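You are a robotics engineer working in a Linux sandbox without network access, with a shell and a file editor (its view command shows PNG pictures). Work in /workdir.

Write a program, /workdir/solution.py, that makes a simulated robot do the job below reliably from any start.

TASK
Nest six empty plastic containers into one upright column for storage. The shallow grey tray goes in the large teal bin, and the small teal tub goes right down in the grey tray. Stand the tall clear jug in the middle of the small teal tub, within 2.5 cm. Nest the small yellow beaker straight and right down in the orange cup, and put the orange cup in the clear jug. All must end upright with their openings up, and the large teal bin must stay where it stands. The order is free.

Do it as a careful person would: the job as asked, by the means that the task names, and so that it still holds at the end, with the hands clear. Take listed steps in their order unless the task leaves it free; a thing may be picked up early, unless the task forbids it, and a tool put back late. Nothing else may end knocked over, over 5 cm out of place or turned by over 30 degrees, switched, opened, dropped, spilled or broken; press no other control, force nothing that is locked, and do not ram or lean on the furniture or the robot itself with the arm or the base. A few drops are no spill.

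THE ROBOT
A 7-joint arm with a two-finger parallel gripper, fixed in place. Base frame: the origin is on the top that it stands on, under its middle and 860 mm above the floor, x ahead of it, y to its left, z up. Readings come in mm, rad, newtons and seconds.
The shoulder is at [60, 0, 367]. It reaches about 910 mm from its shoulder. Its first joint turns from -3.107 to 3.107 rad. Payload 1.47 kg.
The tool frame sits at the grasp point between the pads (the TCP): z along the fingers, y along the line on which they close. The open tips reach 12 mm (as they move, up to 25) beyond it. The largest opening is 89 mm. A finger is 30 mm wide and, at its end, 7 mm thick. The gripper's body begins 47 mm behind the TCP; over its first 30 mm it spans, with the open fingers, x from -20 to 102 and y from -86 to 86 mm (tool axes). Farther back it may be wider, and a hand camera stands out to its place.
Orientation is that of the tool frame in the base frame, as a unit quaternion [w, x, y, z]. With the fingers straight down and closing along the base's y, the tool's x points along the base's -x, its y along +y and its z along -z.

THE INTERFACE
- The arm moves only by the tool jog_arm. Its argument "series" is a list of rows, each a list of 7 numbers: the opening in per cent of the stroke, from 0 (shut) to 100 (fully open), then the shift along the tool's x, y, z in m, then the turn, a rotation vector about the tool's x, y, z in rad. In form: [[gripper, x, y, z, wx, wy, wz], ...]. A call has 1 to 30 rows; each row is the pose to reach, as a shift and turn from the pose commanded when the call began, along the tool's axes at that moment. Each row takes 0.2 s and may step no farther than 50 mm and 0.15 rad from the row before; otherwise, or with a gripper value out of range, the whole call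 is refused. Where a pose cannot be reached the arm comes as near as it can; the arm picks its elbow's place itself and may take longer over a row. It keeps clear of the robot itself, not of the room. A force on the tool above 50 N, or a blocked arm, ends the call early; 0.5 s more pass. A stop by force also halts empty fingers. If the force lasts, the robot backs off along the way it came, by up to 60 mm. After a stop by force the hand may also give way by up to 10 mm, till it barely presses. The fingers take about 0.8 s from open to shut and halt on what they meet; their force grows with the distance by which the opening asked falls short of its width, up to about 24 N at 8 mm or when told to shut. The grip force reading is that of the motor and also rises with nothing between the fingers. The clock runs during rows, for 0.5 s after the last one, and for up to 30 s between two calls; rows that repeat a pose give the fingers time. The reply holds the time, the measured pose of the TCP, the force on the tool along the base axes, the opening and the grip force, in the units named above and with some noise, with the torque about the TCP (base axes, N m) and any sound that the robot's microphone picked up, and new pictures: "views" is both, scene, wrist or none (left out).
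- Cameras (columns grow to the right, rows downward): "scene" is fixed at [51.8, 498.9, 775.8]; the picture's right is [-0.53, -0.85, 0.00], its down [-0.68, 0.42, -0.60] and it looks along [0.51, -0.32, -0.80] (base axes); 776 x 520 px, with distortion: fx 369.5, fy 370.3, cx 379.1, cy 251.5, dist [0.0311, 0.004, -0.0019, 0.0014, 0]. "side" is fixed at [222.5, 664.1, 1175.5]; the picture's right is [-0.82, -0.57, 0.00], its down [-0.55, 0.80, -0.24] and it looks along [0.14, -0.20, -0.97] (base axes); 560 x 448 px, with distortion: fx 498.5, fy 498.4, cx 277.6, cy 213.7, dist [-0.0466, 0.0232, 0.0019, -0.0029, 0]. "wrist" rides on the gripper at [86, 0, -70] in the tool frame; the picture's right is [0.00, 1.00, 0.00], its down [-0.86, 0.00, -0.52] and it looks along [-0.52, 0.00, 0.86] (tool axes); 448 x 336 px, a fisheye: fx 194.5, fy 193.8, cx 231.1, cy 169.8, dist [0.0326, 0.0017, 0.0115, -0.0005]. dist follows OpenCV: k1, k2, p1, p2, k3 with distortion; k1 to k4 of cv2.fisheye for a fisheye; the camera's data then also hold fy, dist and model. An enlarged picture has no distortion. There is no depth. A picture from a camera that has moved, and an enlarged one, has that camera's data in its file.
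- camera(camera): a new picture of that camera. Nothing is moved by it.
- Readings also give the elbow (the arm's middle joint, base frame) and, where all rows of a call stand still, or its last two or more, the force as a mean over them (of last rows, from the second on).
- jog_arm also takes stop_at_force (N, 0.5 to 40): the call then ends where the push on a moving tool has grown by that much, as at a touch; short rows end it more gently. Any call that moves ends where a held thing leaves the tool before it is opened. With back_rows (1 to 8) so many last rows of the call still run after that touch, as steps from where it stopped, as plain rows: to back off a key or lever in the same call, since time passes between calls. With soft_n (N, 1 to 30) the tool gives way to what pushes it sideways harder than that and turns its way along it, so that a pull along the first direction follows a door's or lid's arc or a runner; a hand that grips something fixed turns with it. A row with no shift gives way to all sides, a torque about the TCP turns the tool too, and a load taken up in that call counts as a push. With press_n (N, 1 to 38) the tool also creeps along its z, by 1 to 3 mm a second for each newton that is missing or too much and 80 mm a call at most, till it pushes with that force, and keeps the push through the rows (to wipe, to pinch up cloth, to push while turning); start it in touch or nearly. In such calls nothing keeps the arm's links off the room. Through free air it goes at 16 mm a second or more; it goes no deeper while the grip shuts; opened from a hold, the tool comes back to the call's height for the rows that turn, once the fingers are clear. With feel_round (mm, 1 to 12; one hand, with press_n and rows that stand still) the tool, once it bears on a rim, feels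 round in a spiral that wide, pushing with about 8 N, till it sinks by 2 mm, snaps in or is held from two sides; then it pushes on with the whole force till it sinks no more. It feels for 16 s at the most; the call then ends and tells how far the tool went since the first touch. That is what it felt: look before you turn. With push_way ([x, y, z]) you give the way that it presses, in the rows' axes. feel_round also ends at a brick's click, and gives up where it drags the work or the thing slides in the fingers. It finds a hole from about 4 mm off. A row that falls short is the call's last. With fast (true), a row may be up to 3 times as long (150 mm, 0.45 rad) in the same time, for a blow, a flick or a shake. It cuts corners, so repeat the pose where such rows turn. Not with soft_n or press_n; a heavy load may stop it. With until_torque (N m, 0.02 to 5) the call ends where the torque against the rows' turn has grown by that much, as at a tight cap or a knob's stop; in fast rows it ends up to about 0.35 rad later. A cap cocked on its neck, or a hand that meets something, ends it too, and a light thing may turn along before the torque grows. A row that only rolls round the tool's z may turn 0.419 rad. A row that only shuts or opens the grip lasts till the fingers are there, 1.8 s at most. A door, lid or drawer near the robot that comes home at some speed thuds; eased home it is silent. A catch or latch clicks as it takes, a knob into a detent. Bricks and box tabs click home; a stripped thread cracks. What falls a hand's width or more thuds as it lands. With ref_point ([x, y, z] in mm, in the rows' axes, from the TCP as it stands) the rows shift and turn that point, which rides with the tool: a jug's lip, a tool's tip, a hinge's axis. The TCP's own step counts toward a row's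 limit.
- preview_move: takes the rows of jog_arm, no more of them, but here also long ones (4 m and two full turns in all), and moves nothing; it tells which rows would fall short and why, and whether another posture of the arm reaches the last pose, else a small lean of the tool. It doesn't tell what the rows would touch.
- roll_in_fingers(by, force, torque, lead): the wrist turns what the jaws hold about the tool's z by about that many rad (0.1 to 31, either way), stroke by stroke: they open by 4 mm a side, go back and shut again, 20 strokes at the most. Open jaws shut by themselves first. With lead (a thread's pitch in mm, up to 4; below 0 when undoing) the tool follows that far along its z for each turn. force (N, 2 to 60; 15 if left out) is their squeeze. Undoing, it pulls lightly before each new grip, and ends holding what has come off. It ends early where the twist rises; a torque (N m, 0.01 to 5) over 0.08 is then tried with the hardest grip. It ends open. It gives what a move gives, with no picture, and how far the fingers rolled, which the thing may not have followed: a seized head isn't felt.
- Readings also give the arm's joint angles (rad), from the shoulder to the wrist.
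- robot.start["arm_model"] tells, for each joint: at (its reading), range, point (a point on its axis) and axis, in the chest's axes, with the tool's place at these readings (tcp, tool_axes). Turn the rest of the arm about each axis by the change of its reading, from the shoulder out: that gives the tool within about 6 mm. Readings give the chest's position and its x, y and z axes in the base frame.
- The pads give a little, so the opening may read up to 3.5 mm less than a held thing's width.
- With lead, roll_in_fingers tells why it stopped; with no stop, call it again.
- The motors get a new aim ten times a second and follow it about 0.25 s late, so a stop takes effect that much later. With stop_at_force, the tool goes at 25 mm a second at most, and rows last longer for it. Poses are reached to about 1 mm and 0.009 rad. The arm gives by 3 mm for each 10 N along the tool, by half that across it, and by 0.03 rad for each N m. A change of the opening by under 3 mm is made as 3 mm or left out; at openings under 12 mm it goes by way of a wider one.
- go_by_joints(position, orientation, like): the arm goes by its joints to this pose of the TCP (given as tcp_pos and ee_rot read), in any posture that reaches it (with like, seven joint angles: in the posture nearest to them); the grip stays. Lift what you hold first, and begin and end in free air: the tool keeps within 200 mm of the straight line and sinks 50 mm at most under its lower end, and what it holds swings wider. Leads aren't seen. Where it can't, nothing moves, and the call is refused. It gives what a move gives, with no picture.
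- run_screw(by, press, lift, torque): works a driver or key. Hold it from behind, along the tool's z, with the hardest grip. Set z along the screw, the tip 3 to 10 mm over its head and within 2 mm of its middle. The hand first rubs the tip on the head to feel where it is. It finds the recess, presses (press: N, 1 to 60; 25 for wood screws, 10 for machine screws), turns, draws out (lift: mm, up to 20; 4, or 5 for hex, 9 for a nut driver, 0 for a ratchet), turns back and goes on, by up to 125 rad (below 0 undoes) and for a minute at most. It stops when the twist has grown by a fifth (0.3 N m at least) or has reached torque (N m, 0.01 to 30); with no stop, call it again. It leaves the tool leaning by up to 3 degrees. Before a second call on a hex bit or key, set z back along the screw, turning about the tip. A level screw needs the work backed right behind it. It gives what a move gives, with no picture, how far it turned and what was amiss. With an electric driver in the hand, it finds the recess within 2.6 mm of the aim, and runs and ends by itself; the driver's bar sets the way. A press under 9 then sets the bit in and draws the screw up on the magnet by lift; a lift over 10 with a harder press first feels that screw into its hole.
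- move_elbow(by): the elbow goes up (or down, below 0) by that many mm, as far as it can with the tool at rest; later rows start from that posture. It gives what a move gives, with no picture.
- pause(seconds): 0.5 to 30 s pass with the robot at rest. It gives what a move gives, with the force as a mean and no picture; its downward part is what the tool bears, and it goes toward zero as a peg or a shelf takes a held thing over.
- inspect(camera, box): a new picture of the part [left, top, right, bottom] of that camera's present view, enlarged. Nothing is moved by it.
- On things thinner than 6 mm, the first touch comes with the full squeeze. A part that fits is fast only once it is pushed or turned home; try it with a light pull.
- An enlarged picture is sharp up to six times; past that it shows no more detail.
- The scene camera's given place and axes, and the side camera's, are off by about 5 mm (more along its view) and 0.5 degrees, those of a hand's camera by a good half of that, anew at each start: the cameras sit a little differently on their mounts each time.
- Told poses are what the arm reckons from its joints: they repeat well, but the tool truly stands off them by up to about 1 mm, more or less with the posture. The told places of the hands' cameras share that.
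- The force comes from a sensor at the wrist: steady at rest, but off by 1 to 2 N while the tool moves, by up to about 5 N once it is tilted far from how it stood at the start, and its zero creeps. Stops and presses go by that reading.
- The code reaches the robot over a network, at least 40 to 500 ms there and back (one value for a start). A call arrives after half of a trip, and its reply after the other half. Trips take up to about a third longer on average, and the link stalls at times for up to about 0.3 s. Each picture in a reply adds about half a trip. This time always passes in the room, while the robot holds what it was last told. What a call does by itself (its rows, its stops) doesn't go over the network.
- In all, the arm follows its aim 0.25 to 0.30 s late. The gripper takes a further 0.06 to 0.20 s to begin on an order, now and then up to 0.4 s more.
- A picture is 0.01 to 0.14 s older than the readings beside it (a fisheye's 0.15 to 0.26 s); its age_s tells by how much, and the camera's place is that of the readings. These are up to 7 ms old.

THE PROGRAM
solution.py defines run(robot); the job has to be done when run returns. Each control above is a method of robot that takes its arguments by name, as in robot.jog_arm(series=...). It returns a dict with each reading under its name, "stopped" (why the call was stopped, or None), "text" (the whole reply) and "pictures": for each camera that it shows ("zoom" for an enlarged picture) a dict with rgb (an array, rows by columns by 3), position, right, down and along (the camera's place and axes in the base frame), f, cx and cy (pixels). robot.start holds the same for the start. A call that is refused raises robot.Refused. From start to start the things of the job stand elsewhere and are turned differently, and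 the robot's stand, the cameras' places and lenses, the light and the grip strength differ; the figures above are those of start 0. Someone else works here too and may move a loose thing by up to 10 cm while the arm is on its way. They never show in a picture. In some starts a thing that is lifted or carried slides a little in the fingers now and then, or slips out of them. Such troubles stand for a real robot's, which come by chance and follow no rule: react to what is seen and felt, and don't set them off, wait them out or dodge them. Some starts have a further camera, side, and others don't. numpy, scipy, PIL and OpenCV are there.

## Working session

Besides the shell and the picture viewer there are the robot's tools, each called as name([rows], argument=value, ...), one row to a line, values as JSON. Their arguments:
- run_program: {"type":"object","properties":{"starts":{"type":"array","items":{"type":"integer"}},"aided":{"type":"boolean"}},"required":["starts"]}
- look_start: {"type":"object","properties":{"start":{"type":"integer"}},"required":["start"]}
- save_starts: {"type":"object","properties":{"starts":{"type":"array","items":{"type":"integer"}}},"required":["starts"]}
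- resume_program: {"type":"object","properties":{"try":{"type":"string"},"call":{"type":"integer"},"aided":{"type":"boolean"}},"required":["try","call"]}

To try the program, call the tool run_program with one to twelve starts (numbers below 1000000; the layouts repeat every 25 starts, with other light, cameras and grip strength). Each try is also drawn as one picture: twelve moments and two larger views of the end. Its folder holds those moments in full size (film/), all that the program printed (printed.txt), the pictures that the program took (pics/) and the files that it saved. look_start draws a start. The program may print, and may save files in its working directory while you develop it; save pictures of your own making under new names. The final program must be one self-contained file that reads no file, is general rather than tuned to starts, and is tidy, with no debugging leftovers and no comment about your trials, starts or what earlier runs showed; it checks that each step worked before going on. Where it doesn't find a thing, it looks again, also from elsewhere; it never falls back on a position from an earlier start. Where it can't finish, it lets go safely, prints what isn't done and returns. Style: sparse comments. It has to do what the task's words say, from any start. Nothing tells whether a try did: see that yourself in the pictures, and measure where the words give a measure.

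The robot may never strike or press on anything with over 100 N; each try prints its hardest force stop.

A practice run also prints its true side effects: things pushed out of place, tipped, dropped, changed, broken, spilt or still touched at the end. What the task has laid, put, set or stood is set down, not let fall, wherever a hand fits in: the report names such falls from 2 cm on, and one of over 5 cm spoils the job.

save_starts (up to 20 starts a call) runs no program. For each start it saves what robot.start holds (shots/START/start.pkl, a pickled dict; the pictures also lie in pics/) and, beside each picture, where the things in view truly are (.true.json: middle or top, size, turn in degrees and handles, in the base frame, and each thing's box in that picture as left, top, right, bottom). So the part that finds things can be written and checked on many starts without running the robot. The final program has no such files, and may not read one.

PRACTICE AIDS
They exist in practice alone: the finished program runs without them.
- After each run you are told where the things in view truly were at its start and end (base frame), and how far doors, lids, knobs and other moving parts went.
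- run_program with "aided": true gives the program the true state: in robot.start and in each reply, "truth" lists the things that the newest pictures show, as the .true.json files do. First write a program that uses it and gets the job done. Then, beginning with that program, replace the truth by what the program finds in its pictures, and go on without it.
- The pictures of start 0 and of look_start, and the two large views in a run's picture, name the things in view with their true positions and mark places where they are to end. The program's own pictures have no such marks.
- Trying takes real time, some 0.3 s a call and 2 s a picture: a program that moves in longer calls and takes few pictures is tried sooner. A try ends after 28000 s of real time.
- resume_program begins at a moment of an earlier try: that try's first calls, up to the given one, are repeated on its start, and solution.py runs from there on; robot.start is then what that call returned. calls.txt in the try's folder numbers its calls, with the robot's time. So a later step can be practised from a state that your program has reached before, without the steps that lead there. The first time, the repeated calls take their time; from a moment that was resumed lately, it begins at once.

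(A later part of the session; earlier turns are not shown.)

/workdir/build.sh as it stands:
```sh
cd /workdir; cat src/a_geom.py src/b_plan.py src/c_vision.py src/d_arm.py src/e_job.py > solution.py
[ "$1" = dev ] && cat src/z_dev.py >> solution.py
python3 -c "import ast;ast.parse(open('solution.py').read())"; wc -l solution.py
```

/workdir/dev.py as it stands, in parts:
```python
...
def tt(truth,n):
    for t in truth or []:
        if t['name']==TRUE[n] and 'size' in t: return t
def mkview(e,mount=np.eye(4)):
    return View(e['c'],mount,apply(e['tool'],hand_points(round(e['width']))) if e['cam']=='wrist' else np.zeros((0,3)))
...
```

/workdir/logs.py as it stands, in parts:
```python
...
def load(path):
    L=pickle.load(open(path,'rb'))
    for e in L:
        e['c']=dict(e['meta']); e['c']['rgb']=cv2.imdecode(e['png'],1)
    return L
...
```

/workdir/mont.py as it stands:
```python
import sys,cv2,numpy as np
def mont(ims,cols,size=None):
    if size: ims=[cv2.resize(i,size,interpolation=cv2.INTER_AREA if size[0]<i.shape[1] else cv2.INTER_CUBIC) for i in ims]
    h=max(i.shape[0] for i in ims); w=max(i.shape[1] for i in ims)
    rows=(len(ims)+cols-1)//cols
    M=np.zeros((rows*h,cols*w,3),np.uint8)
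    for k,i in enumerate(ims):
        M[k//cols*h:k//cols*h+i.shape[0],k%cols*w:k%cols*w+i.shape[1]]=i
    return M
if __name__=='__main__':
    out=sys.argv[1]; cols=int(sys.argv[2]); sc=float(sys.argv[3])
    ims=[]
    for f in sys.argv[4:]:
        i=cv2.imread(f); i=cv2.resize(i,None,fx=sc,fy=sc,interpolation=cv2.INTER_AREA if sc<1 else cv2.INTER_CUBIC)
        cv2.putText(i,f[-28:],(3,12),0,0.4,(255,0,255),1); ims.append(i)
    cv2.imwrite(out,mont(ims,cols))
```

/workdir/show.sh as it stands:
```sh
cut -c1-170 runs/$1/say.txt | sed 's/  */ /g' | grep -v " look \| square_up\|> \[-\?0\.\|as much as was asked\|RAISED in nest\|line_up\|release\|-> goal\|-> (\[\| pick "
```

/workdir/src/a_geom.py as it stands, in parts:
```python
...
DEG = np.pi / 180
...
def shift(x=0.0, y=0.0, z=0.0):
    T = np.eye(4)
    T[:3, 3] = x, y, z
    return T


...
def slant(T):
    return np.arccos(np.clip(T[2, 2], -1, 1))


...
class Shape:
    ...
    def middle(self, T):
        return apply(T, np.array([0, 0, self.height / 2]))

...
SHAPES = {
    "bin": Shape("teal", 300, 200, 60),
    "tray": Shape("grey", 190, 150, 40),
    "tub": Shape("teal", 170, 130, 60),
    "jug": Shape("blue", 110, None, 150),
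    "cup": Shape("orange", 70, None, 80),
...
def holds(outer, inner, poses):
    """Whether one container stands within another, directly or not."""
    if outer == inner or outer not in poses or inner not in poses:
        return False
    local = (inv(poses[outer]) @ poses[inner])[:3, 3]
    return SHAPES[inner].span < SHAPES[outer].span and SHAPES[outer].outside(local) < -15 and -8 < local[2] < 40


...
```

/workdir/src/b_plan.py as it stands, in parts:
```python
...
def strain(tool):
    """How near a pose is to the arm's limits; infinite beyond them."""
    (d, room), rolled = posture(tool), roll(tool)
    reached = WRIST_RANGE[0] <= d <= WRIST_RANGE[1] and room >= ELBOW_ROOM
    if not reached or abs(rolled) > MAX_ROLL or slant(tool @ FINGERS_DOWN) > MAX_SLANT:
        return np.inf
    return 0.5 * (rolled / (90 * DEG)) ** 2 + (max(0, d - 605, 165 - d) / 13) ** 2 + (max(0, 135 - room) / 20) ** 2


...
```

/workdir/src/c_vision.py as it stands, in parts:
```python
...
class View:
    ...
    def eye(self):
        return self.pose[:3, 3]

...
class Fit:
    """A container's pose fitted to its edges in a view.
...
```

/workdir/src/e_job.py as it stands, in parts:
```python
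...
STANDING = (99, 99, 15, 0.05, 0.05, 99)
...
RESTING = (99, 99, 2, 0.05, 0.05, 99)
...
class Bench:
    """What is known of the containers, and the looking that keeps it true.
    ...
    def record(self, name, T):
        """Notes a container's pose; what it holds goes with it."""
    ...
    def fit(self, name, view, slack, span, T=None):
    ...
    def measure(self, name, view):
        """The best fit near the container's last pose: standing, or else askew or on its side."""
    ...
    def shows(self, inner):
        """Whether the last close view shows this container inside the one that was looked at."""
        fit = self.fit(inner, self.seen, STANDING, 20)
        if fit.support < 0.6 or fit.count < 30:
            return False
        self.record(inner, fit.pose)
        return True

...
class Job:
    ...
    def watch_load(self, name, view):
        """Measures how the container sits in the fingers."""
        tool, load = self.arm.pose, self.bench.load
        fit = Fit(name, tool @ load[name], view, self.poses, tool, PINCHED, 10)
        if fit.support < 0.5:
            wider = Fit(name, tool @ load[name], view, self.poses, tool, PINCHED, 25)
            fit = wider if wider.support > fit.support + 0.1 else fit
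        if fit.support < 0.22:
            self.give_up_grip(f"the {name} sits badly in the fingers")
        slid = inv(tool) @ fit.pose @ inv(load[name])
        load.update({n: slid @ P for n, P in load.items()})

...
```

```bash
cd /workdir && sh show.sh 019_start70 | cut -c1-220 | head -60; sh show.sh 019_start61 | cut -c1-220 | head -70
```

```text
 0 find
 11 -> [ 0.1 -0.4 -0. 2.1 -0. 1.4 0. ]
 38 calibrate
 53 -> (array([-1.3, 1.9, 6.1]), array([0., 0., 0.]))
 53 nest beaker cup
 61 hover beaker
 64 fit #15 hover beaker s0.05 n175 [-0.3 0.3 -0. 0. -0. -0. ] [250. 1.2 35.4] y-0 t0.0 TRUE [188.0, 51.0, 35.0] y-72 t0
 64 RAISED in hover Trouble('the beaker is not below the fingers')
 64 recover
 67 review
 73 -> [ 0. -0.4 0. 2.1 0. 1.4 0. ]
 95 find ['beaker']
 111 nest beaker cup
 118 hover beaker
 122 fit #29 hover beaker s0.88 n177 [ 1. 0.4 0.6 -0. -0. -0. ] [187.8 51.7 35.6] y-0 t0.0 TRUE [188.0, 51.0, 35.0] y-72 t0
 122 -> grip cost 6.9 roll -7 slant 21/21 wd 165 hold [ 7. 0. 79.]
 131 -> (59.5, [-0.2, -0.4, -0.6])
 131 fit #30 watch_load beaker s0.80 n112 [ 0.7 -0.6 -0.2 0.1 -0.1 0.3] [188.3 52.6 61. ] y15 t0.2 TRUE [188.0, 52.0, 60.0] y-72 t0
 138 fit #31 watch_load beaker s0.67 n112 [-1. 0.2 1.1 -0.1 0.6 -0. ] [448.6 -51.6 127.1] y-45 t1.1 TRUE [448.0, -51.0, 127.0] y-131 t0
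 138 fit #31 watch_target cup s0.88 n127 [-0.2 1. 0. -0. -0. 0. ] [448.9 -50.6 40. ] y0 t0.0 TRUE [449.0, -51.0, 40.0] y-75 t0
 155 fit #32 shows beaker s0.95 n75 [-0.2 0.6 -1.5 0. 0. 0. ] [448.7 -50.8 36.8] y-45 t0.0 TRUE [449.0, -50.0, 39.0] y-132 t0
 155 nest cup jug
 162 fit #34 shows beaker s0.95 n75 [-0. 0. -0. 0. -0. -0.] [448.8 -50.8 37. ] y-45 t0.0 TRUE [449.0, -50.0, 39.0] y-132 t0
 162 hover cup
 165 fit #35 hover cup s0.87 n145 [-0.2 0.6 0.3 0. -0. -0. ] [448.7 -50.2 39.9] y-0 t0.0 TRUE [449.0, -50.0, 40.0] y-75 t0
 165 -> grip cost 0.0 roll -3 slant 3/3 wd 314 hold [ 0. -29. 91.]
 179 -> (13.2, [-0.5, 0.5, -1.1])
 179 fit #36 watch_load cup s0.79 n118 [-1. -0.6 -0.2 -0.2 0.8 0. ] [449.2 -49.9 64.2] y-15 t1.2 TRUE [449.0, -50.0, 65.0] y-74 t0
 185 fit #37 watch_load cup s0.84 n120 [-0. 0.1 0.2 -0.3 -0.1 -0. ] [470. 61.4 209.7] y-0 t12.4 TRUE [470.0, 62.0, 210.0] y-59 t12
 185 fit #37 watch_target jug s0.97 n168 [-0.4 -0.1 -0.1 0. 0. 0. ] [469.6 59.7 75. ] y-0 t0.0 TRUE [470.0, 60.0, 75.0] y-180 t0
 204 fit #38 shows cup s0.97 n159 [-2.1 -9.9 -2.4 0. 0. -0. ] [468. 51.7 42. ] y0 t0.0 TRUE [468.0, 52.0, 44.0] y-60 t0
 204 fit #38 shows beaker s0.95 n75 [ 0.3 -0.4 -0.8 0. 0. -0. ] [468. 51.3 38.6] y-45 t0.0 TRUE [468.0, 52.0, 43.0] y-118 t0
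 204 nest tray bin
 212 hover tray
 218 fit #41 hover tray s0.74 n340 [ 0.6 -0.1 0.1 0. -0. 0.3] [896.3 -64.5 20.9] y121 t0.0 TRUE [896.0, -64.0, 20.0] y121 t0
 218 -> grip cost 3.5 roll 33 slant 23/21 wd 615 hold [94. 24. 37.]
 228 -> (2.9, [-0.4, -0.2, -2.1])
 228 fit #42 watch_load tray s0.66 n237 [ 1.2 -0.5 4.2 0.5 -5.1 -0.3] [897.7 -63.3 55.9] y121 t9.8 TRUE [896.0, -63.0, 57.0] y121 t9
 234 fit #43 watch_load tray s0.77 n278 [-2. -0.9 5.7 1.1 -8.1 0.2] [735.8 197.4 86.4] y-180 t3.8 TRUE [737.0, 197.0, 86.0] y-180 t3
 234 fit #43 watch_target bin s0.67 n84 [-1.8 0.8 -0. -0. -0. -0.6] [749.3 199.7 30.7] y-0 t0.0 TRUE [750.0, 200.0, 30.0] y-180 t0
 237 fit #44 watch_load tray s0.78 n281 [ 0.2 0.2 -0. 0. -0.6 -0.1] [730. 199. 94.7] y-180 t0.3 TRUE [731.0, 199.0, 94.0] y-180 t0
 237 fit #44 watch_target bin s0.54 n69 [-1.5 0.9 -0. -0. -0. -0.6] [749.6 199.9 30.7] y-0 t0.0 TRUE [750.0, 200.0, 30.0] y-180 t0
 255 nest tub tray
 262 hover tub
 268 fit #48 hover tub s0.88 n276 [-0.2 0.4 -1.2 0. -0. -0.2] [641.7 -24.5 29.6] y26 t0.0 TRUE [642.0, -24.0, 30.0] y-154 t0
 268 -> grip cost 0.1 roll 34 slant 0/0 wd 542 hold [ -0. -64. 64.]
 276 -> (2.9, [-0.7, 0.4, -1.8])
 276 fit #49 watch_load tub s0.58 n215 [-0.1 -0.6 0.4 0.1 -0.1 -0.3] [640.9 -24.3 53.7] y27 t0.2 TRUE [641.0, -24.0, 54.0] y-153 t0
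 282 fit #50 watch_load tub s0.79 n211 [-0.4 0.1 -0.7 -0. 0.5 0.2] [731.8 197.2 105.5] y0 t0.4 TRUE [732.0, 197.0, 106.0] y-179 t0
 282 fit #50 watch_target tray s0.00 n0 [0. 0. 0. 0. 0. 0.] [731.7 197.5 25.4] y-180 t0.0 TRUE [731.0, 199.0, 24.0] y-180 t0
 300 nest jug tub
 307 fit #53 shows cup s0.97 n159 [ 0. -0. 0.1 0. 0. 0. ] [468. 51.7 41.9] y0 t0.0 TRUE [468.0, 52.0, 44.0] y-60 t0
 307 fit #53 shows beaker s0.95 n75 [ 0. -0. -0.1 0. 0. -0. ] [468. 51.3 38.4] y-45 t0.0 TRUE [468.0, 52.0, 43.0] y-118 t0
 307 hover jug
 310 fit #54 hover jug s0.82 n231 [-0.6 -0.4 -0.2 -0. -0. 0. ] [469.4 59.4 75.1] y0 t0.0 TRUE [470.0, 60.0, 75.0] y180 t0
 310 -> grip cost 0.0 roll -0 slant 3/3 wd 336 hold [ 0. -52. 142.]
 319 -> (7.6, [-0.8, 0.2, -1.6])
 319 fit #55 watch_load jug s0.40 n153 [-0.9 0.5 2.3 -1.1 0.4 0. ] [469.8 57.9 99.2] y-165 t1.2 TRUE [469.0, 61.0, 101.0] y179 t0
 319 fit #55 watch_load jug s0.40 n153 [-0.9 0.5 2.3 -1.1 0.4 0. ] [469.8 57.9 99.2] y-165 t1.2 TRUE [469.0, 61.0, 101.0] y179 t0
 325 fit #56 watch_load jug s0.49 n157 [ 0. 0.6 4.2 -0.7 -0.1 -0. ] [732. 195.4 154.1] y-135 t0.7 TRUE [730.0, 200.0, 156.0] y-144 t1
 0 find
 29 calibrate
 42 -> (array([-2.3, -1.5, 1. ]), array([0., 0., 0.]))
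 42 nest beaker cup
 49 hover beaker
 52 fit #15 hover beaker s0.87 n175 [ 1.1 -0. 0.6 -0. -0. 0. ] [ 201.8 -133.7 35.7] y0 t0.0 TRUE [202.0, -134.0, 35.0] y43 t0
 52 -> grip cost 1.2 roll -2 slant 8/8 wd 160 hold [ 3. 0. 81.]
 59 -> (59.6, [0.2, 0.2, -0.3])
 59 fit #16 watch_load beaker s0.76 n113 [ 0.8 -0.4 0.8 -0.1 0.2 0.1] [ 202.7 -134.1 60.1] y-45 t0.3 TRUE [203.0, -134.0, 60.0] y43 t0
 64 fit #17 watch_load beaker s0.77 n113 [-0.4 0. -0.5 0.1 0.2 -0. ] [ 171.4 -318.8 128.3] y-75 t0.5 TRUE [171.0, -319.0, 128.0] y13 t0
 64 fit #17 watch_target cup s0.91 n121 [ 1.2 0.5 0. -0. 0. -0. ] [ 173.2 -318.1 39.7] y0 t0.0 TRUE [173.0, -320.0, 40.0] y4 t0
 79 fit #18 shows beaker s0.95 n75 [-0.3 -0.2 -1. 0. -0. 0. ] [ 172. -317.9 37.1] y-75 t0.0 TRUE [173.0, -319.0, 39.0] y13 t0
 79 nest cup jug
 85 fit #20 shows beaker s0.95 n75 [0. 0. 0. 0. 0. 0.] [ 172.3 -318. 37.4] y-75 t0.0 TRUE [173.0, -319.0, 39.0] y13 t0
 85 hover cup
 88 fit #21 hover cup s0.93 n161 [ 0.9 -0.6 1.6 0. 0. 0. ] [ 173.3 -318.8 40.9] y0 t0.0 TRUE [173.0, -319.0, 40.0] y3 t0
 88 -> grip cost 0.0 roll 6 slant 3/3 wd 259 hold [ 0. -29. 91.]
 100 -> (12.8, [0.6, 0.0, -0.6])
 100 fit #22 watch_load cup s0.87 n122 [ 0.5 -0.2 -0.6 0.4 0.1 -0. ] [ 174.2 -318.5 65.5] y120 t0.5 TRUE [173.0, -319.0, 65.0] y4 t0
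 105 fit #23 watch_load cup s0.85 n122 [ 0.4 -0.2 0.2 0.1 -0. -0. ] [ 400.7 -255. 208.3] y150 t10.2 TRUE [400.0, -256.0, 207.0] y34 t10
 105 fit #23 watch_target jug s0.97 n174 [0.8 0.7 0. 0. 0. 0. ] [ 402.3 -251.2 74.8] y0 t0.0 TRUE [402.0, -252.0, 75.0] y-57 t0
 123 fit #24 shows cup s0.97 n146 [ 3.5 -11.7 -3.1 0. 0. 0. ] [ 404.4 -240. 40.9] y150 t0.0 TRUE [405.0, -241.0, 44.0] y40 t0
 123 fit #24 shows beaker s0.95 n75 [ 0.5 -0.1 -0.2 0. 0. 0. ] [ 404.6 -239.7 38.7] y75 t0.0 TRUE [406.0, -241.0, 43.0] y48 t0
 123 nest tray bin
 129 hover tray
 134 fit #27 hover tray s0.92 n287 [ 0.6 -1.1 -0.1 0. 0. -0.4] [ 541.9 -617. 20.2] y2 t0.0 TRUE [542.0, -618.0, 20.0] y1 t0
 134 -> grip cost 1.0 roll -31 slant 14/14 wd 610 hold [-94. 6. 37.]
 142 -> (2.8, [-0.1, -0.3, -2.5])
 142 fit #28 watch_load tray s0.90 n257 [ 0.3 -0.2 2.9 0.6 -1.9 -0.3] [ 542. -617.3 42.8] y2 t0.9 TRUE [542.0, -618.0, 44.0] y1 t1
 142 stop: stopped in row 12: the held thing left the tool; the commanded pose is now the measured on [530.4, -464.5, 138.0] [-0.4, -0.6, -0.3] 0.0 
 146 recover
 147 review
 163 find ['tray']
 178 fit #37 shows cup s0.97 n146 [ 0. 0. -0.2 0. 0. -0. ] [ 404.5 -239.9 40.5] y150 t0.0 TRUE [405.0, -241.0, 44.0] y40 t0
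 178 fit #37 shows beaker s0.95 n75 [-0. 0. 0.1 0. 0. -0. ] [ 404.8 -239.6 38.5] y75 t0.0 TRUE [406.0, -241.0, 43.0] y48 t0
 178 nest tray bin
 185 hover tray
 191 fit #40 hover tray s0.86 n298 [ 0.3 1.4 1.5 -0. -0. -0.5] [ 565.9 -563.3 22.2] y-37 t0.0 TRUE [565.0, -566.0, 20.0] y-37 t0
 191 -> grip cost 1.3 roll 105 slant 7/7 wd 608 hold [-94. -18. 37.]
 199 -> (2.8, [-0.1, 0.3, -1.9])
 199 fit #41 watch_load tray s0.74 n230 [ 0.9 -0.3 2.3 -0.1 -4.6 -0.2] [ 565.6 -562.3 43.4] y-36 t2.3 TRUE [565.0, -565.0, 43.0] y-37 t1
 199 stop: stopped in row 7: the held thing left the tool; the commanded pose is now the measured one [490.5, -504.2, 139.8] [0.3, -0.1, -0.1] 0.0 
 202 recover
 203 review
 225 fit #46 shows cup s0.97 n146 [ 0. -0. 0.2 0. 0. 0. ] [ 404.3 -240.1 40.6] y150 t0.0 TRUE [405.0, -241.0, 44.0] y40 t0
 225 fit #46 shows beaker s0.95 n75 [-0. -0. -0.1 0. 0. -0. ] [ 404.6 -239.8 38.5] y75 t0.0 TRUE [406.0, -241.0, 43.0] y48 t0
 225 nest tray bin
 232 hover tray
 239 fit #49 hover tray s0.75 n334 [ 0.4 1.2 1.2 -0. -0. -0.5] [ 565.4 -563.7 22.1] y-36 t0.0 TRUE [565.0, -566.0, 20.0] y-37 t0
 239 -> grip cost 1.3 roll 105 slant 7/7 wd 608 hold [-94. -18. 37.]
 246 -> (2.8, [0.5, 0.1, -1.8])
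 246 fit #50 watch_load tray s0.79 n228 [ 0.4 -0.5 2.3 -0.1 -4.1 0. ] [ 564.9 -563.5 44. ] y-37 t2.1 TRUE [564.0, -566.0, 44.0] y-37 t1
 252 fit #51 watch_load tray s0.44 n220 [ 9.9 -0.4 0.3 -0. 3.8 -0.4] [ 642. -342.5 97.3] y-44 t2.1 TRUE [634.0, -353.0, 95.0] y-44 t3
 252 fit #51 watch_load tray s0.46 n222 [-0.3 -0.4 -2.3 0.9 5.7 -0.4] [ 634.9 -349.7 97.9] y-44 t3.1 TRUE [634.0, -353.0, 95.0] y-44 t3
 252 fit #51 watch_target bin s0.79 n96 [-0.8 -3.4 0. 0. 0. -0.4] [ 638.4 -349.1 30.7] y136 t0.0 TRUE [638.0, -352.0, 30.0] y135 t0
 254 fit #52 watch_load tray s0.54 n231 [-8.9 0.1 -1.3 0.5 -5.3 0.2] [ 628.6 -358. 93.7] y-44 t2.3 TRUE [627.0, -362.0, 93.0] y-44 t1
 254 fit #52 watch_target bin s0.94 n184 [-1. -3.5 0. 0. 0. -0.2] [ 638.6 -349.2 30.8] y136 t0.0 TRUE [638.0, -352.0, 30.0] y135 t0
 256 fit #53 watch_load tray s0.40 n218 [ 9. 0.1 0.4 0. 5.6 -0.2] [ 642.1 -344. 97.7] y-44 t2.7 TRUE [634.0, -355.0, 95.0] y-44 t3
 256 fit #53 watch_load tray s0.47 n222 [-1.2 0.1 -1.6 0.6 7.7 -0.2] [ 635.1 -351. 97.9] y-44 t3.8 TRUE [634.0, -355.0, 95.0] y-44 t3
 256 fit #53 watch_target bin s0.71 n97 [-1.1 -3.3 0. 0. 0. -0.4] [ 638.5 -349.4 30.7] y136 t0.0 TRUE [638.0, -352.0, 30.0] y135 t0
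 258 fit #54 watch_load tray s0.38 n216 [-1. -0.1 -0.2 0.3 1.6 -0.2] [ 634.6 -351.6 95.2] y-44 t0.7 TRUE [627.0, -362.0, 93.0] y-45 t0
 258 fit #54 watch_load tray s0.58 n228 [-9.3 -0.2 -1.3 0.5 -3.2 0.2] [ 628. -358.3 94. ] y-44 t1.6 TRUE [627.0, -362.0, 93.0] y-45 t0
 258 fit #54 watch_target bin s0.84 n183 [-0.9 -3.4 0. 0. 0. -0.1] [ 638.4 -349.2 30.8] y136 t0.0 TRUE [638.0, -352.0, 30.0] y135 t0
 260 fit #55 watch_load tray s0.42 n223 [10.5 0.1 0.2 0.3 0.1 -0.2] [ 643. -343.6 95.9] y-44 t0.2 TRUE [634.0, -355.0, 94.0] y-44 t2
 260 fit #55 watch_load tray s0.47 n224 [-0.8 -0. -1.4 0.3 4.1 -0.1] [ 635.3 -351.3 96.5] y-44 t1.9 TRUE [634.0, -355.0, 94.0] y-44 t2
 260 fit #55 watch_target bin s0.69 n98 [-0.9 -3.2 0. 0. 0. -0.3] [ 638.3 -349.3 30.7] y136 t0.0 TRUE [638.0, -352.0, 30.0] y135 t0
 262 fit #56 watch_load tray s0.62 n232 [-9.8 0.1 -0.1 -0.3 -2.6 0.2] [ 627.8 -358.6 92.8] y-44 t1.3 TRUE [627.0, -362.0, 92.0] y-44 t2
 262 fit #56 watch_target bin s0.91 n183 [-0.9 -3.6 0. 0. 0. -0.1] [ 638.5 -349.1 30.8] y136 t0.0 TRUE [638.0, -352.0, 30.0] y135 t0
 262 recover
 276 review
```

```bash
cd /workdir && cat runs/019_start70/printed.txt | head; grep -n "RAISED" runs/019_start70/say.txt; cat t_held.py; cat logs.py
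```

```text
Trying again: the beaker is not below the fingers.
Trying again: there is no way to grip the beaker.
20:  64   RAISED in hover Trouble('the beaker is not below the fingers')
21:  64   RAISED in nest Trouble('the beaker is not below the fingers')
152: 360   RAISED in nest NoWay('there is no way to grip the beaker')
from dev import *
PINCHED=(50,1.5,50,2,50,2)
R={}
for p in sorted(glob.glob('runs/009_*/log.pkl')+glob.glob('runs/01[01]_*/log.pkl')):
    L=load(p)
    for i,e in enumerate(L):
        if not e['load'] or e['cam']!='wrist': continue
        n=next(iter(e['load'])); v=mkview(e,e['mount']); tool=e['tool']
        f=Fit(n,tool@e['load'][n],v,e['poses'],tool,PINCHED,10)
        bad=Fit(n,tool@turn(y=0.6)@shift(z=15)@e['load'][n],v,e['poses'],tool,PINCHED,10)
        t=tt(e['truth'],n); P=f.pose@shift(z=SHAPES[n].height/2)
        R.setdefault(n,[]).append((f.support,f.count,bad.support,np.linalg.norm(P[:3,3]-t['centre']) if t else 0,p.split('/')[1],i))
for n,r in R.items():
    a=np.array([x[:4] for x in r]); print(n,len(r),'support',np.percentile(a[:,0],[0,5,25,50,100]).round(2),'count',a[:,1].min(),'bad',np.percentile(a[:,2],[50,90,100]).round(2),'err',np.percentile(a[:,3],[50,90,100]).round(1))
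    print('   ',[(round(x[0],2),x[4],x[5]) for x in sorted(r)[:5]])
import pickle, glob, cv2, numpy as np
def load(path):
    L=pickle.load(open(path,'rb'))
    for e in L:
        e['c']=dict(e['meta']); e['c']['rgb']=cv2.imdecode(e['png'],1)
    return L
ALL=sorted(glob.glob('runs/00[78]_start*/log.pkl'),key=lambda p:int(p.split('start')[1].split('/')[0]))
```

```bash
cd /workdir && sed -n 125,200p runs/019_start70/say.txt | cut -c1-230
```

```text
 310 pick jug
 319   -> (7.6, [-0.8, 0.2, -1.6])
 319   fit #55 watch_load jug s0.40 n153 [-0.9  0.5  2.3 -1.1  0.4  0. ] [469.8  57.9  99.2] y-165 t1.2  TRUE [469.0, 61.0, 101.0] y179 t0
 319   fit #55 watch_load jug s0.40 n153 [-0.9  0.5  2.3 -1.1  0.4  0. ] [469.8  57.9  99.2] y-165 t1.2  TRUE [469.0, 61.0, 101.0] y179 t0
 319 line_up jug tub
 325   fit #56 watch_load jug s0.49 n157 [ 0.   0.6  4.2 -0.7 -0.1 -0. ] [732.  195.4 154.1] y-135 t0.7  TRUE [730.0, 200.0, 156.0] y-144 t1
 325   fit #56 watch_load jug s0.49 n157 [ 0.   0.6  4.3 -0.7 -0.  -0. ] [732.1 195.3 154. ] y-135 t0.6  TRUE [730.0, 200.0, 156.0] y-144 t1
 325   fit #56 watch_target tub s0.63 n231 [-0.6  1.3 -0.1 -0.   0.  -0.1] [730.6 198.1  38.9] y0 t0.0  TRUE [731.0, 198.0, 38.0] y-179 t0
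 328   fit #57 watch_load jug s0.47 n157 [-0.1  0.7  0.5 -0.2  0.  -0. ] [731.6 195.7 156.8] y-135 t0.2  TRUE [729.0, 201.0, 160.0] y-144 t2
 328   fit #57 watch_load jug s0.47 n157 [-0.1  0.7  0.5 -0.2  0.  -0. ] [731.6 195.7 156.8] y-135 t0.2  TRUE [729.0, 201.0, 160.0] y-144 t2
 328   fit #57 watch_target tub s0.71 n231 [-0.5  1.2 -0.1 -0.   0.   0. ] [730.8 198.   38.9] y1 t0.0  TRUE [731.0, 198.0, 38.0] y-179 t0
 331   fit #58 watch_load jug s0.38 n159 [-0.2  0.3  1.1 -0.1 -0.2 -0. ] [731.4 196.  156.6] y-119 t0.2  TRUE [727.0, 201.0, 160.0] y-129 t2
 331   fit #58 watch_load jug s0.38 n159 [-0.2  0.3  1.1 -0.1 -0.2 -0. ] [731.4 196.  156.6] y-119 t0.2  TRUE [727.0, 201.0, 160.0] y-129 t2
 331   fit #58 watch_target tub s0.69 n225 [-0.4  1.2 -0.  -0.   0.   0. ] [730.8 198.   39. ] y1 t0.0  TRUE [731.0, 198.0, 38.0] y-179 t0
 334   -> goal [685.  224.4 163.4] wd 588
 340 release
 342   -> ([685.3, 224.9, 158.6], [-0.5, 0.3, -0.1])
 349   fit #59 look tub s0.79 n78 [-0.1 -0.1  0.1  0.  -0.   0. ] [731.1 196.7  39.1] y1 t0.0  TRUE [731.0, 198.0, 38.0] y-179 t0
 349   fit #59 look tub s0.79 n78 [-0.2 -0.2  0.2  0.1 -0.1  0.1] [731.1 196.7  39.2] y1 t0.1  TRUE [731.0, 198.0, 38.0] y-179 t0
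 352   fit #60 look jug s0.99 n276 [-1.2 -7.9 -0.7 -0.  -0.   0. ] [725.6 201.9  87.5] y-119 t0.0  TRUE [726.0, 203.0, 87.0] y-129 t0
 352   fit #60 shows cup s0.68 n114 [  5.6  17.6 -20.9  -0.   -0.   -0. ] [732.2 194.2  33.2] y-119 t0.0  TRUE [735.0, 195.0, 56.0] y-11 t0
 352   fit #60 shows beaker s0.80 n138 [-3.3  1.2 21.4 -0.   0.   0. ] [735.3 194.2  51.1] y-164 t0.0  TRUE [735.0, 195.0, 55.0] y-69 t0
 352 nest beaker cup
 355   fit #61 look cup s0.97 n146 [-1.4  2.3 22.5 -0.  -0.   0. ] [734.9 194.3  55.7] y-119 t0.0  TRUE [735.0, 195.0, 56.0] y-11 t0
 357   fit #62 look cup s0.93 n60 [-0.1  0.1  0.9 -0.  -0.  -0. ] [735.  194.3  56.6] y-119 t0.0  TRUE [735.0, 195.0, 56.0] y-11 t0
 357   fit #62 shows beaker s0.95 n75 [  3.   -0.7 -22.3   0.   -0.   -0. ] [735.  194.2  52.2] y-164 t0.0  TRUE [735.0, 195.0, 55.0] y-69 t0
 360   fit #63 look beaker s0.95 n75 [-0.   0.2  0.3  0.   0.  -0. ] [735.  194.   52.6] y-164 t0.0  TRUE [735.0, 195.0, 55.0] y-69 t0
 360   RAISED in nest NoWay('there is no way to grip the beaker')
 360 recover
 360 review
 365 square_up
 367   -> [ 0.3 -0.4  0.   2.1  0.   1.4 -0. ]
 370   fit #64 look bin s0.97 n396 [-0.3  0.  -0.1 -0.  -0.  -0.1] [750.8 199.   30.5] y0 t0.0  TRUE [750.0, 200.0, 30.0] y-180 t0
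 373   fit #65 look tub s0.95 n106 [ 0.1  0.1  0.2 -0.   0.   0. ] [731.  196.9  39.2] y1 t0.0  TRUE [731.0, 198.0, 38.0] y-179 t0
 376   fit #66 look jug s0.99 n276 [-0.2  0.4  0.4 -0.  -0.  -0. ] [725.9 202.   87.9] y-119 t0.0  TRUE [726.0, 203.0, 87.0] y-129 t0
 376   fit #66 shows cup s0.97 n146 [-0.1  0.2 -2.6 -0.   0.  -0. ] [735.4 194.5  54.4] y-119 t0.0  TRUE [735.0, 195.0, 56.0] y-11 t0
 376   fit #66 shows beaker s0.93 n75 [-0.2  0.   0.3 -0.   0.  -0. ] [735.8 194.2  50.7] y-164 t0.0  TRUE [735.0, 195.0, 55.0] y-69 t0
 376 END cpu 16 [] {'bin': '[7.508e+02 1.990e+02 5.000e-01] y0 t0.0', 'tray': '[731.4 197.5   5.3] y-180 t0.0', 'tub': '[731.  196.9   9.2] y1 t0.0', 'jug': '[725.9 202.   12.9] y-119 t0.0', 'cup': '[735.4 194.5  14.4] y-119 t0.0'
```

```bash
cd /workdir && cat > t_shows.py <<'E'
from dev import *
exec(compile(open('src/d_arm.py').read()+open('src/e_job.py').read(),'job','exec'))
class A: pose=np.eye(4)
rng=np.random.default_rng(0); R={'old':[],'new':[]}
for p in sorted(glob.glob('runs/01[159]_*/log.pkl'))[int(sys.argv[1])::2]:
    L=load(p); k=0
    for i,e in enumerate(L):
        if e['cam']!='wrist' or 'model' in e['c'] and e['c']['model']=='fisheye' or e['load']: continue
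        if not e['tag'].endswith(' jug') or not holds('jug','cup',e['poses']): continue
        tc=tt(e['truth'],'cup')
        if not tc: continue
        b=Bench.__new__(Bench); b.arm=A; b.load={}; b.poses=dict(e['poses']); b.seen=mkview(e,e['mount'])
        f=b.measure('jug',b.seen)
        if f.support<.72: continue
        b.record('jug',f.pose); base=dict(b.poses); k+=1
        if k>3: break
        for rep in range(3):
            a=rng.uniform(0,7); d=18*np.sqrt(rng.uniform()); 
            P=shift(*(base['jug'][:3,3]+[d*np.cos(a),d*np.sin(a),4]))
            b.poses=dict(base); b.record('cup',P)
            old=b.fit('cup',b.seen,STANDING,20)
            level=b.fit('cup',b.seen,RESTING,30); new=max(old,b.fit('cup',b.seen,STANDING,4,level.pose),key=lambda f:f.support)
            for key,f in (('old',old),('new',new)):
                R[key].append((f.support,np.linalg.norm(SHAPES['cup'].middle(f.pose)-tc['centre'])))
for k,r in R.items():
    a=np.array(r); print(k,len(a),'wrong&accepted',((a[:,0]>=.6)&(a[:,1]>8)).sum(),'rejected',(a[:,0]<.6).sum(),np.percentile(a[:,1],[50,90,100]).round(1),np.percentile(a[:,0],[0,10,50]).round(2))
E
python3 t_shows.py 0 & python3 t_shows.py 1; wait
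```

```text
old 135 wrong&accepted 2 rejected 15 [ 2.7 13.5 28.3] [0.36 0.58 0.97]
new 135 wrong&accepted 0 rejected 0 [2.6 3.3 5.1] [0.85 0.97 0.98]
old 162 wrong&accepted 2 rejected 15 [ 2.7  5.1 42.9] [0.38 0.66 0.98]
new 162 wrong&accepted 0 rejected 0 [2.6 3.6 4.4] [0.91 0.96 0.98]
```

```bash
cd /workdir && cat > t_held2.py <<'E'
from dev import *
PINCHED=(50,1.5,50,2,50,2)
R={}
for p in sorted(glob.glob('runs/01[0159]_*/log.pkl'))[int(sys.argv[1])::2]:
    L=load(p)
    for i,e in enumerate(L):
        if not e['load'] or e['cam']!='wrist' or 'watch' not in e['tag'] and 'insert' not in e['tag']: continue
        n=next(iter(e['load'])); v=mkview(e,e['mount']); tool=e['tool']; t=tt(e['truth'],n)
        if not t: continue
        fs=[Fit(n,tool@e['load'][n],v,e['poses'],tool,PINCHED,s) for s in (4,10,25)]
        R.setdefault(n,[]).append([(f.support,np.linalg.norm(f.change),np.linalg.norm(SHAPES[n].middle(f.pose)-t['centre']),abs(slant(f.pose)/DEG-t['tilt'])) for f in fs])
pickle.dump(R,open('/tmp/held%s.pkl'%sys.argv[1],'wb'))
E
time (python3 t_held2.py 0 & python3 t_held2.py 1; wait); python3 - <<'E'
import pickle,numpy as np
A,B=[pickle.load(open('/tmp/held%d.pkl'%k,'rb')) for k in (0,1)]
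for n in A:
    a=np.array(A[n]+B[n]); print(n,len(a))
    old=np.where((a[:,1,0]<.5)&(a[:,2,0]>a[:,1,0]+.1),2,1)
    for tag,k in [('old',old)]+[('pen%.3f'%w,(a[:,:,0]-w*a[:,:,1]).argmax(1)) for w in (0,.003,.006,.01)]:
        r=a[np.arange(len(a)),k]; print('  ',tag,'err',np.percentile(r[:,2],[50,90,98,100]).round(1),'tilt',np.percentile(r[:,3],[50,90,100]).round(1),'sup',r[:,0].min().round(2))
E
```

```text
beaker 24
   old err [0.9 1.7 2.5 2.6] tilt [0.5 1.2 1.8] sup 0.54
   pen0.000 err [0.9 1.7 2.5 2.6] tilt [0.5 1.2 1.8] sup 0.54
   pen0.003 err [0.9 1.7 2.5 2.6] tilt [0.5 1.2 1.8] sup 0.54
   pen0.006 err [0.9 1.7 2.5 2.6] tilt [0.5 1.2 1.8] sup 0.54
   pen0.010 err [0.9 1.7 2.5 2.6] tilt [0.5 1.2 1.8] sup 0.54
cup 22
   old err [0.8 1.8 2.8 2.8] tilt [0.4 1.1 1.2] sup 0.74
   pen0.000 err [0.8 1.8 2.8 2.8] tilt [0.4 1.2 1.2] sup 0.74
   pen0.003 err [0.8 1.8 2.8 2.8] tilt [0.4 1.2 1.2] sup 0.74
   pen0.006 err [0.8 1.8 2.8 2.8] tilt [0.4 1.2 1.2] sup 0.74
   pen0.010 err [0.8 1.8 2.8 2.8] tilt [0.4 1.2 1.2] sup 0.74
tray 35
   old err [ 1.6  4.2 14.1 14.6] tilt [0.6 1.2 1.8] sup 0.4
   pen0.000 err [1.6 3.9 4.7 4.9] tilt [0.6 1.3 2.5] sup 0.47
   pen0.003 err [1.6 3.9 4.7 4.9] tilt [0.6 1.3 2.5] sup 0.47
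   pen0.006 err [1.6 3.9 4.5 4.9] tilt [0.6 1.5 2.5] sup 0.46
   pen0.010 err [1.6 3.9 4.5 4.9] tilt [0.6 1.5 2.5] sup 0.46
tub 23
   old err [1.  1.9 2.9 3. ] tilt [0.4 0.7 0.8] sup 0.42
   pen0.000 err [1.  1.9 2.9 3. ] tilt [0.4 0.7 0.8] sup 0.44
   pen0.003 err [1.  1.9 2.9 3. ] tilt [0.4 0.7 0.8] sup 0.44
   pen0.006 err [1.  1.9 2.9 3. ] tilt [0.4 0.7 0.8] sup 0.44
   pen0.010 err [1.  1.9 2.9 3. ] tilt [0.4 0.7 0.8] sup 0.44
jug 23
   old err [3.  5.2 7.1 7.5] tilt [0.7 1.7 1.8] sup 0.33
   pen0.000 err [2.9 5.2 7.1 7.4] tilt [0.7 1.5 1.8] sup 0.34
   pen0.003 err [2.9 5.2 7.1 7.4] tilt [0.7 1.5 1.8] sup 0.34
   pen0.006 err [2.9 5.2 7.1 7.4] tilt [0.7 1.5 1.8] sup 0.34
   pen0.010 err [3.  5.2 7.1 7.4] tilt [0.7 1.5 1.8] sup 0.34
real	0m35.553s
user	1m8.147s
sys	0m0.677s
```

```bash
cd /workdir && cat > ed.py <<'E'
def sub(f,a,b):
    s=open(f).read(); assert s.count(a)==1,(f,a,s.count(a)); open(f,'w').write(s.replace(a,b))
g='src/a_geom.py'; p='src/b_plan.py'; v='src/c_vision.py'; d='src/d_arm.py'; j='src/e_job.py'
E
python3 - <<'E'
from ed import *
sub(j,"""        fit = self.fit(inner, self.seen, STANDING, 20)
""","""        level = self.fit(inner, self.seen, RESTING, 30).pose
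        fit = max(self.fit(inner, self.seen, STANDING, 20), self.fit(inner, self.seen, STANDING, 4, level),
                  key=lambda fit: fit.support)
""")
sub(j,"""        fit = Fit(name, tool @ load[name], view, self.poses, tool, PINCHED, 10)
        if fit.support < 0.5:
            wider = Fit(name, tool @ load[name], view, self.poses, tool, PINCHED, 25)
            fit = wider if wider.support > fit.support + 0.1 else fit
""","""        fits = [Fit(name, tool @ load[name], view, self.poses, tool, PINCHED, span) for span in (4, 10, 25)]
        fit = max(fits, key=lambda fit: fit.support - 0.005 * np.linalg.norm(fit.change))
""")
E
sh build.sh dev; (time python3 t_mover.py tray 8) > /tmp/mb.txt 2>&1 & (time python3 t_mover.py tub 4; python3 t_mover.py jug 3) > /tmp/mc.txt 2>&1; wait; cat /tmp/mb.txt /tmp/mc.txt
```

```text
1375 solution.py
0 [751. 569.] cost 16 gap 2.4 slant 36 wide 28 wd 628 free 60
2 [723. 598.] cost 9 gap 2.4 slant 30 wide 28 wd 624 free 60
3 [ 960. -103.] cost 13 gap 2.4 slant 31 wide 28 wd 629 free 60
4 [737. 620.] cost 17 gap 2.4 slant 33 wide 28 wd 637 free 60
4 [766. 574.] cost 14 gap 2.4 slant 33 wide 28 wd 628 free 60
4 [772. 555.] cost 13 gap 2.5 slant 28 wide 28 wd 633 free 60
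4 [734. 645.] cost 23 gap 2.4 slant 36 wide 28 wd 641 free 60
5 [715. 614.] cost 12 gap 2.4 slant 31 wide 28 wd 630 free 60
6 [ 930. -107.] cost 10 gap 2.4 slant 30 wide 28 wd 628 free 60
6 [991. -51.] r933 there is no way to grip the tray free 60
6 [962. -71.] cost 20 gap 2.4 slant 36 wide 28 wd 642 free 60
6 [974. -38.] cost 24 gap 2.4 slant 40 wide 28 wd 641 free 45
6 [943. -87.] cost 13 gap 2.4 slant 35 wide 28 wd 627 free 60
7 [ 595. -706.] cost 14 gap 8.0 slant 20 wide 28 wd 640 free 60
7 [ 635. -700.] cost 13 gap 2.4 slant 31 wide 28 wd 633 free 60
7 [ 650. -714.] cost 21 gap 2.4 slant 36 wide 28 wd 641 free 60
7 [ 661. -692.] cost 16 gap 2.4 slant 35 wide 28 wd 635 free 54
7 [ 617. -691.] cost 9 gap 2.4 slant 30 wide 28 wd 619 free 60
8 [698. 631.] cost 10 gap 2.4 slant 30 wide 28 wd 628 free 40
8 [733. 574.] cost 14 gap 8.0 slant 20 wide 28 wd 641 free 60
9 [990. -16.] cost 25 gap 2.7 slant 48 wide 28 wd 641 free 54
9 [964. -17.] cost 13 gap 2.8 slant 38 wide 28 wd 631 free 40
9 [959. -92.] cost 12 gap 2.8 slant 38 wide 28 wd 629 free 60
9 [986. -91.] cost 22 gap 2.5 slant 40 wide 28 wd 635 free 60
9 [ 966. -102.] cost 15 gap 2.8 slant 38 wide 28 wd 636 free 60
12 [967. -15.] cost 13 gap 2.4 slant 31 wide 28 wd 634 free 60
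12 [ 959. -165.] cost 15 gap 2.4 slant 33 wide 28 wd 632 free 60
12 [ 949. -126.] cost 11 gap 2.4 slant 31 wide 28 wd 626 free 60
12 [1013.  -88.] r957 there is no way to grip the tray free 60
12 [ 970. -109.] cost 17 gap 2.4 slant 33 wide 28 wd 636 free 60
13 [ 966. -117.] cost 17 gap 2.8 slant 38 wide 28 wd 641 free 60
13 [982.   9.] cost 20 gap 2.7 slant 40 wide 28 wd 640 free 60
14 [ 961. -104.] cost 13 gap 2.6 slant 34 wide 28 wd 632 free 60
14 [982. -41.] cost 19 gap 2.7 slant 40 wide 28 wd 641 free 60
14 [960. -62.] cost 12 gap 2.8 slant 38 wide 28 wd 627 free 60
15 [713. 640.] cost 15 gap 2.4 slant 35 wide 28 wd 633 free 60
15 [715. 625.] cost 13 gap 2.4 slant 35 wide 28 wd 625 free 60
15 [728. 635.] cost 18 gap 2.4 slant 35 wide 28 wd 640 free 60
15 [692. 624.] cost 8 gap 2.4 slant 30 wide 28 wd 619 free 60
16 [ 590. -712.] cost 13 gap 2.4 slant 31 wide 28 wd 634 free 60
17 [688. 651.] cost 13 gap 2.4 slant 31 wide 28 wd 632 free 59
17 [683. 635.] cost 9 gap 2.4 slant 30 wide 28 wd 621 free 60
18 [ 944. -121.] cost 14 gap 6.3 slant 20 wide 28 wd 641 free 60
20 [972. -78.] cost 17 gap 2.7 slant 40 wide 28 wd 637 free 60
21 [671. 622.] cost 10 gap 2.4 slant 31 wide 28 wd 624 free 28
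22 [ 645. -680.] cost 10 gap 2.4 slant 30 wide 28 wd 628 free 39
24 [958. -75.] cost 16 gap 2.4 slant 33 wide 28 wd 631 free 60
24 [955. -74.] cost 14 gap 2.7 slant 31 wide 28 wd 640 free 60
tray 2 of 200

real	6m54.707s
user	6m51.791s
sys	0m0.091s
tub 0 of 100

real	4m46.829s
user	4m43.168s
sys	0m0.080s
jug 0 of 75
```

```bash
cd /workdir && python3 - <<'E'
from ed import *
sub(p,"""    return 0.5 * (rolled / (90 * DEG)) ** 2 + (max(0, d - 605, 165 - d) / 13) ** 2 + (max(0, 135 - room) / 20) ** 2
""","""    excess = [rolled / (127 * DEG), max(0, d - 605, 165 - d) / 13, max(0, d - 632) / 3, max(0, 135 - room) / 20]
    return np.square(excess).sum()
""")
E
sh build.sh dev; python3 plantest.py | cut -c1-230 | head -8
```

```text
1376 solution.py
 0 | bea c0+0 wd335 sl4/4 r1 gap59 | cup c0+0 wd351 sl3/3 r-6 gap41 | tra c7+8 wd617 sl15/14 r-10 gap21 | tub c1+7 wd574 sl0/0 r-90 gap60 | jug c0+0 wd601 sl5/5 r-2 gap60 7.9s
 1 | bea c0+0 wd337 sl4/4 r-2 gap60 | cup c0+0 wd291 sl3/3 r5 gap15 | tra c2+1 wd530 sl12/7 r110 gap16 | tub c0+4 wd580 sl0/0 r81 gap60 | jug c0+0 wd596 sl3/3 r-1 gap60 4.6s
 2 | bea c0+0 wd333 sl0/0 r-32 gap17 | cup c0+0 wd363 sl3/3 r0 gap60 | tra c5+3 wd477 sl21/21 r2 gap24 | tub c0+4 wd583 sl0/0 r-1 gap60 | jug c0+0 wd598 sl3/3 r6 gap60 7.4s
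 3 | bea c1+0 wd276 sl4/4 r-16 gap19 | cup c0+0 wd295 sl3/3 r-3 gap60 | tra c4+4 wd596 sl17/7 r108 gap11 | tub c0+7 wd594 sl0/0 r-90 gap60 | jug c0+1 wd602 sl9/9 r2 gap60 6.7s
 4 | bea c0+0 wd379 sl0/0 r6 gap46 | cup c0+0 wd354 sl3/3 r2 gap42 | tra c6+4 wd577 sl17/7 r110 gap8 | tub c0+5 wd582 sl0/0 r-20 gap38 | jug c0+0 wd600 sl5/5 r-3 gap60 6.6s
 5 | bea c0+0 wd345 sl0/0 r26 gap24 | cup c0+0 wd287 sl3/3 r3 gap22 | tra c8+8 wd548 sl21/21 r5 gap24 | tub c0+7 wd617 sl0/0 r-33 gap17 | jug c1+1 wd609 sl14/14 r7 gap60 9.3s
 6 | bea c7+0 wd275 sl21/21 r-3 gap20 | cup c0+0 wd239 sl3/3 r2 gap60 | tra c7+4 wd611 sl20/0 r-94 gap8 | tub c0+4 wd608 sl0/0 r-62 gap60 | jug c0+0 wd596 sl3/3 r-6 gap60 5.5s
 7 | bea c2+0 wd280 sl8/8 r-6 gap22 | cup c0+0 wd226 sl3/3 r-6 gap57 | tra c6+1 wd508 sl15/0 r101 gap9 | tub c0+4 wd590 sl0/0 r79 gap60 | jug c0+0 wd589 sl3/3 r3 gap60 4.4s
```

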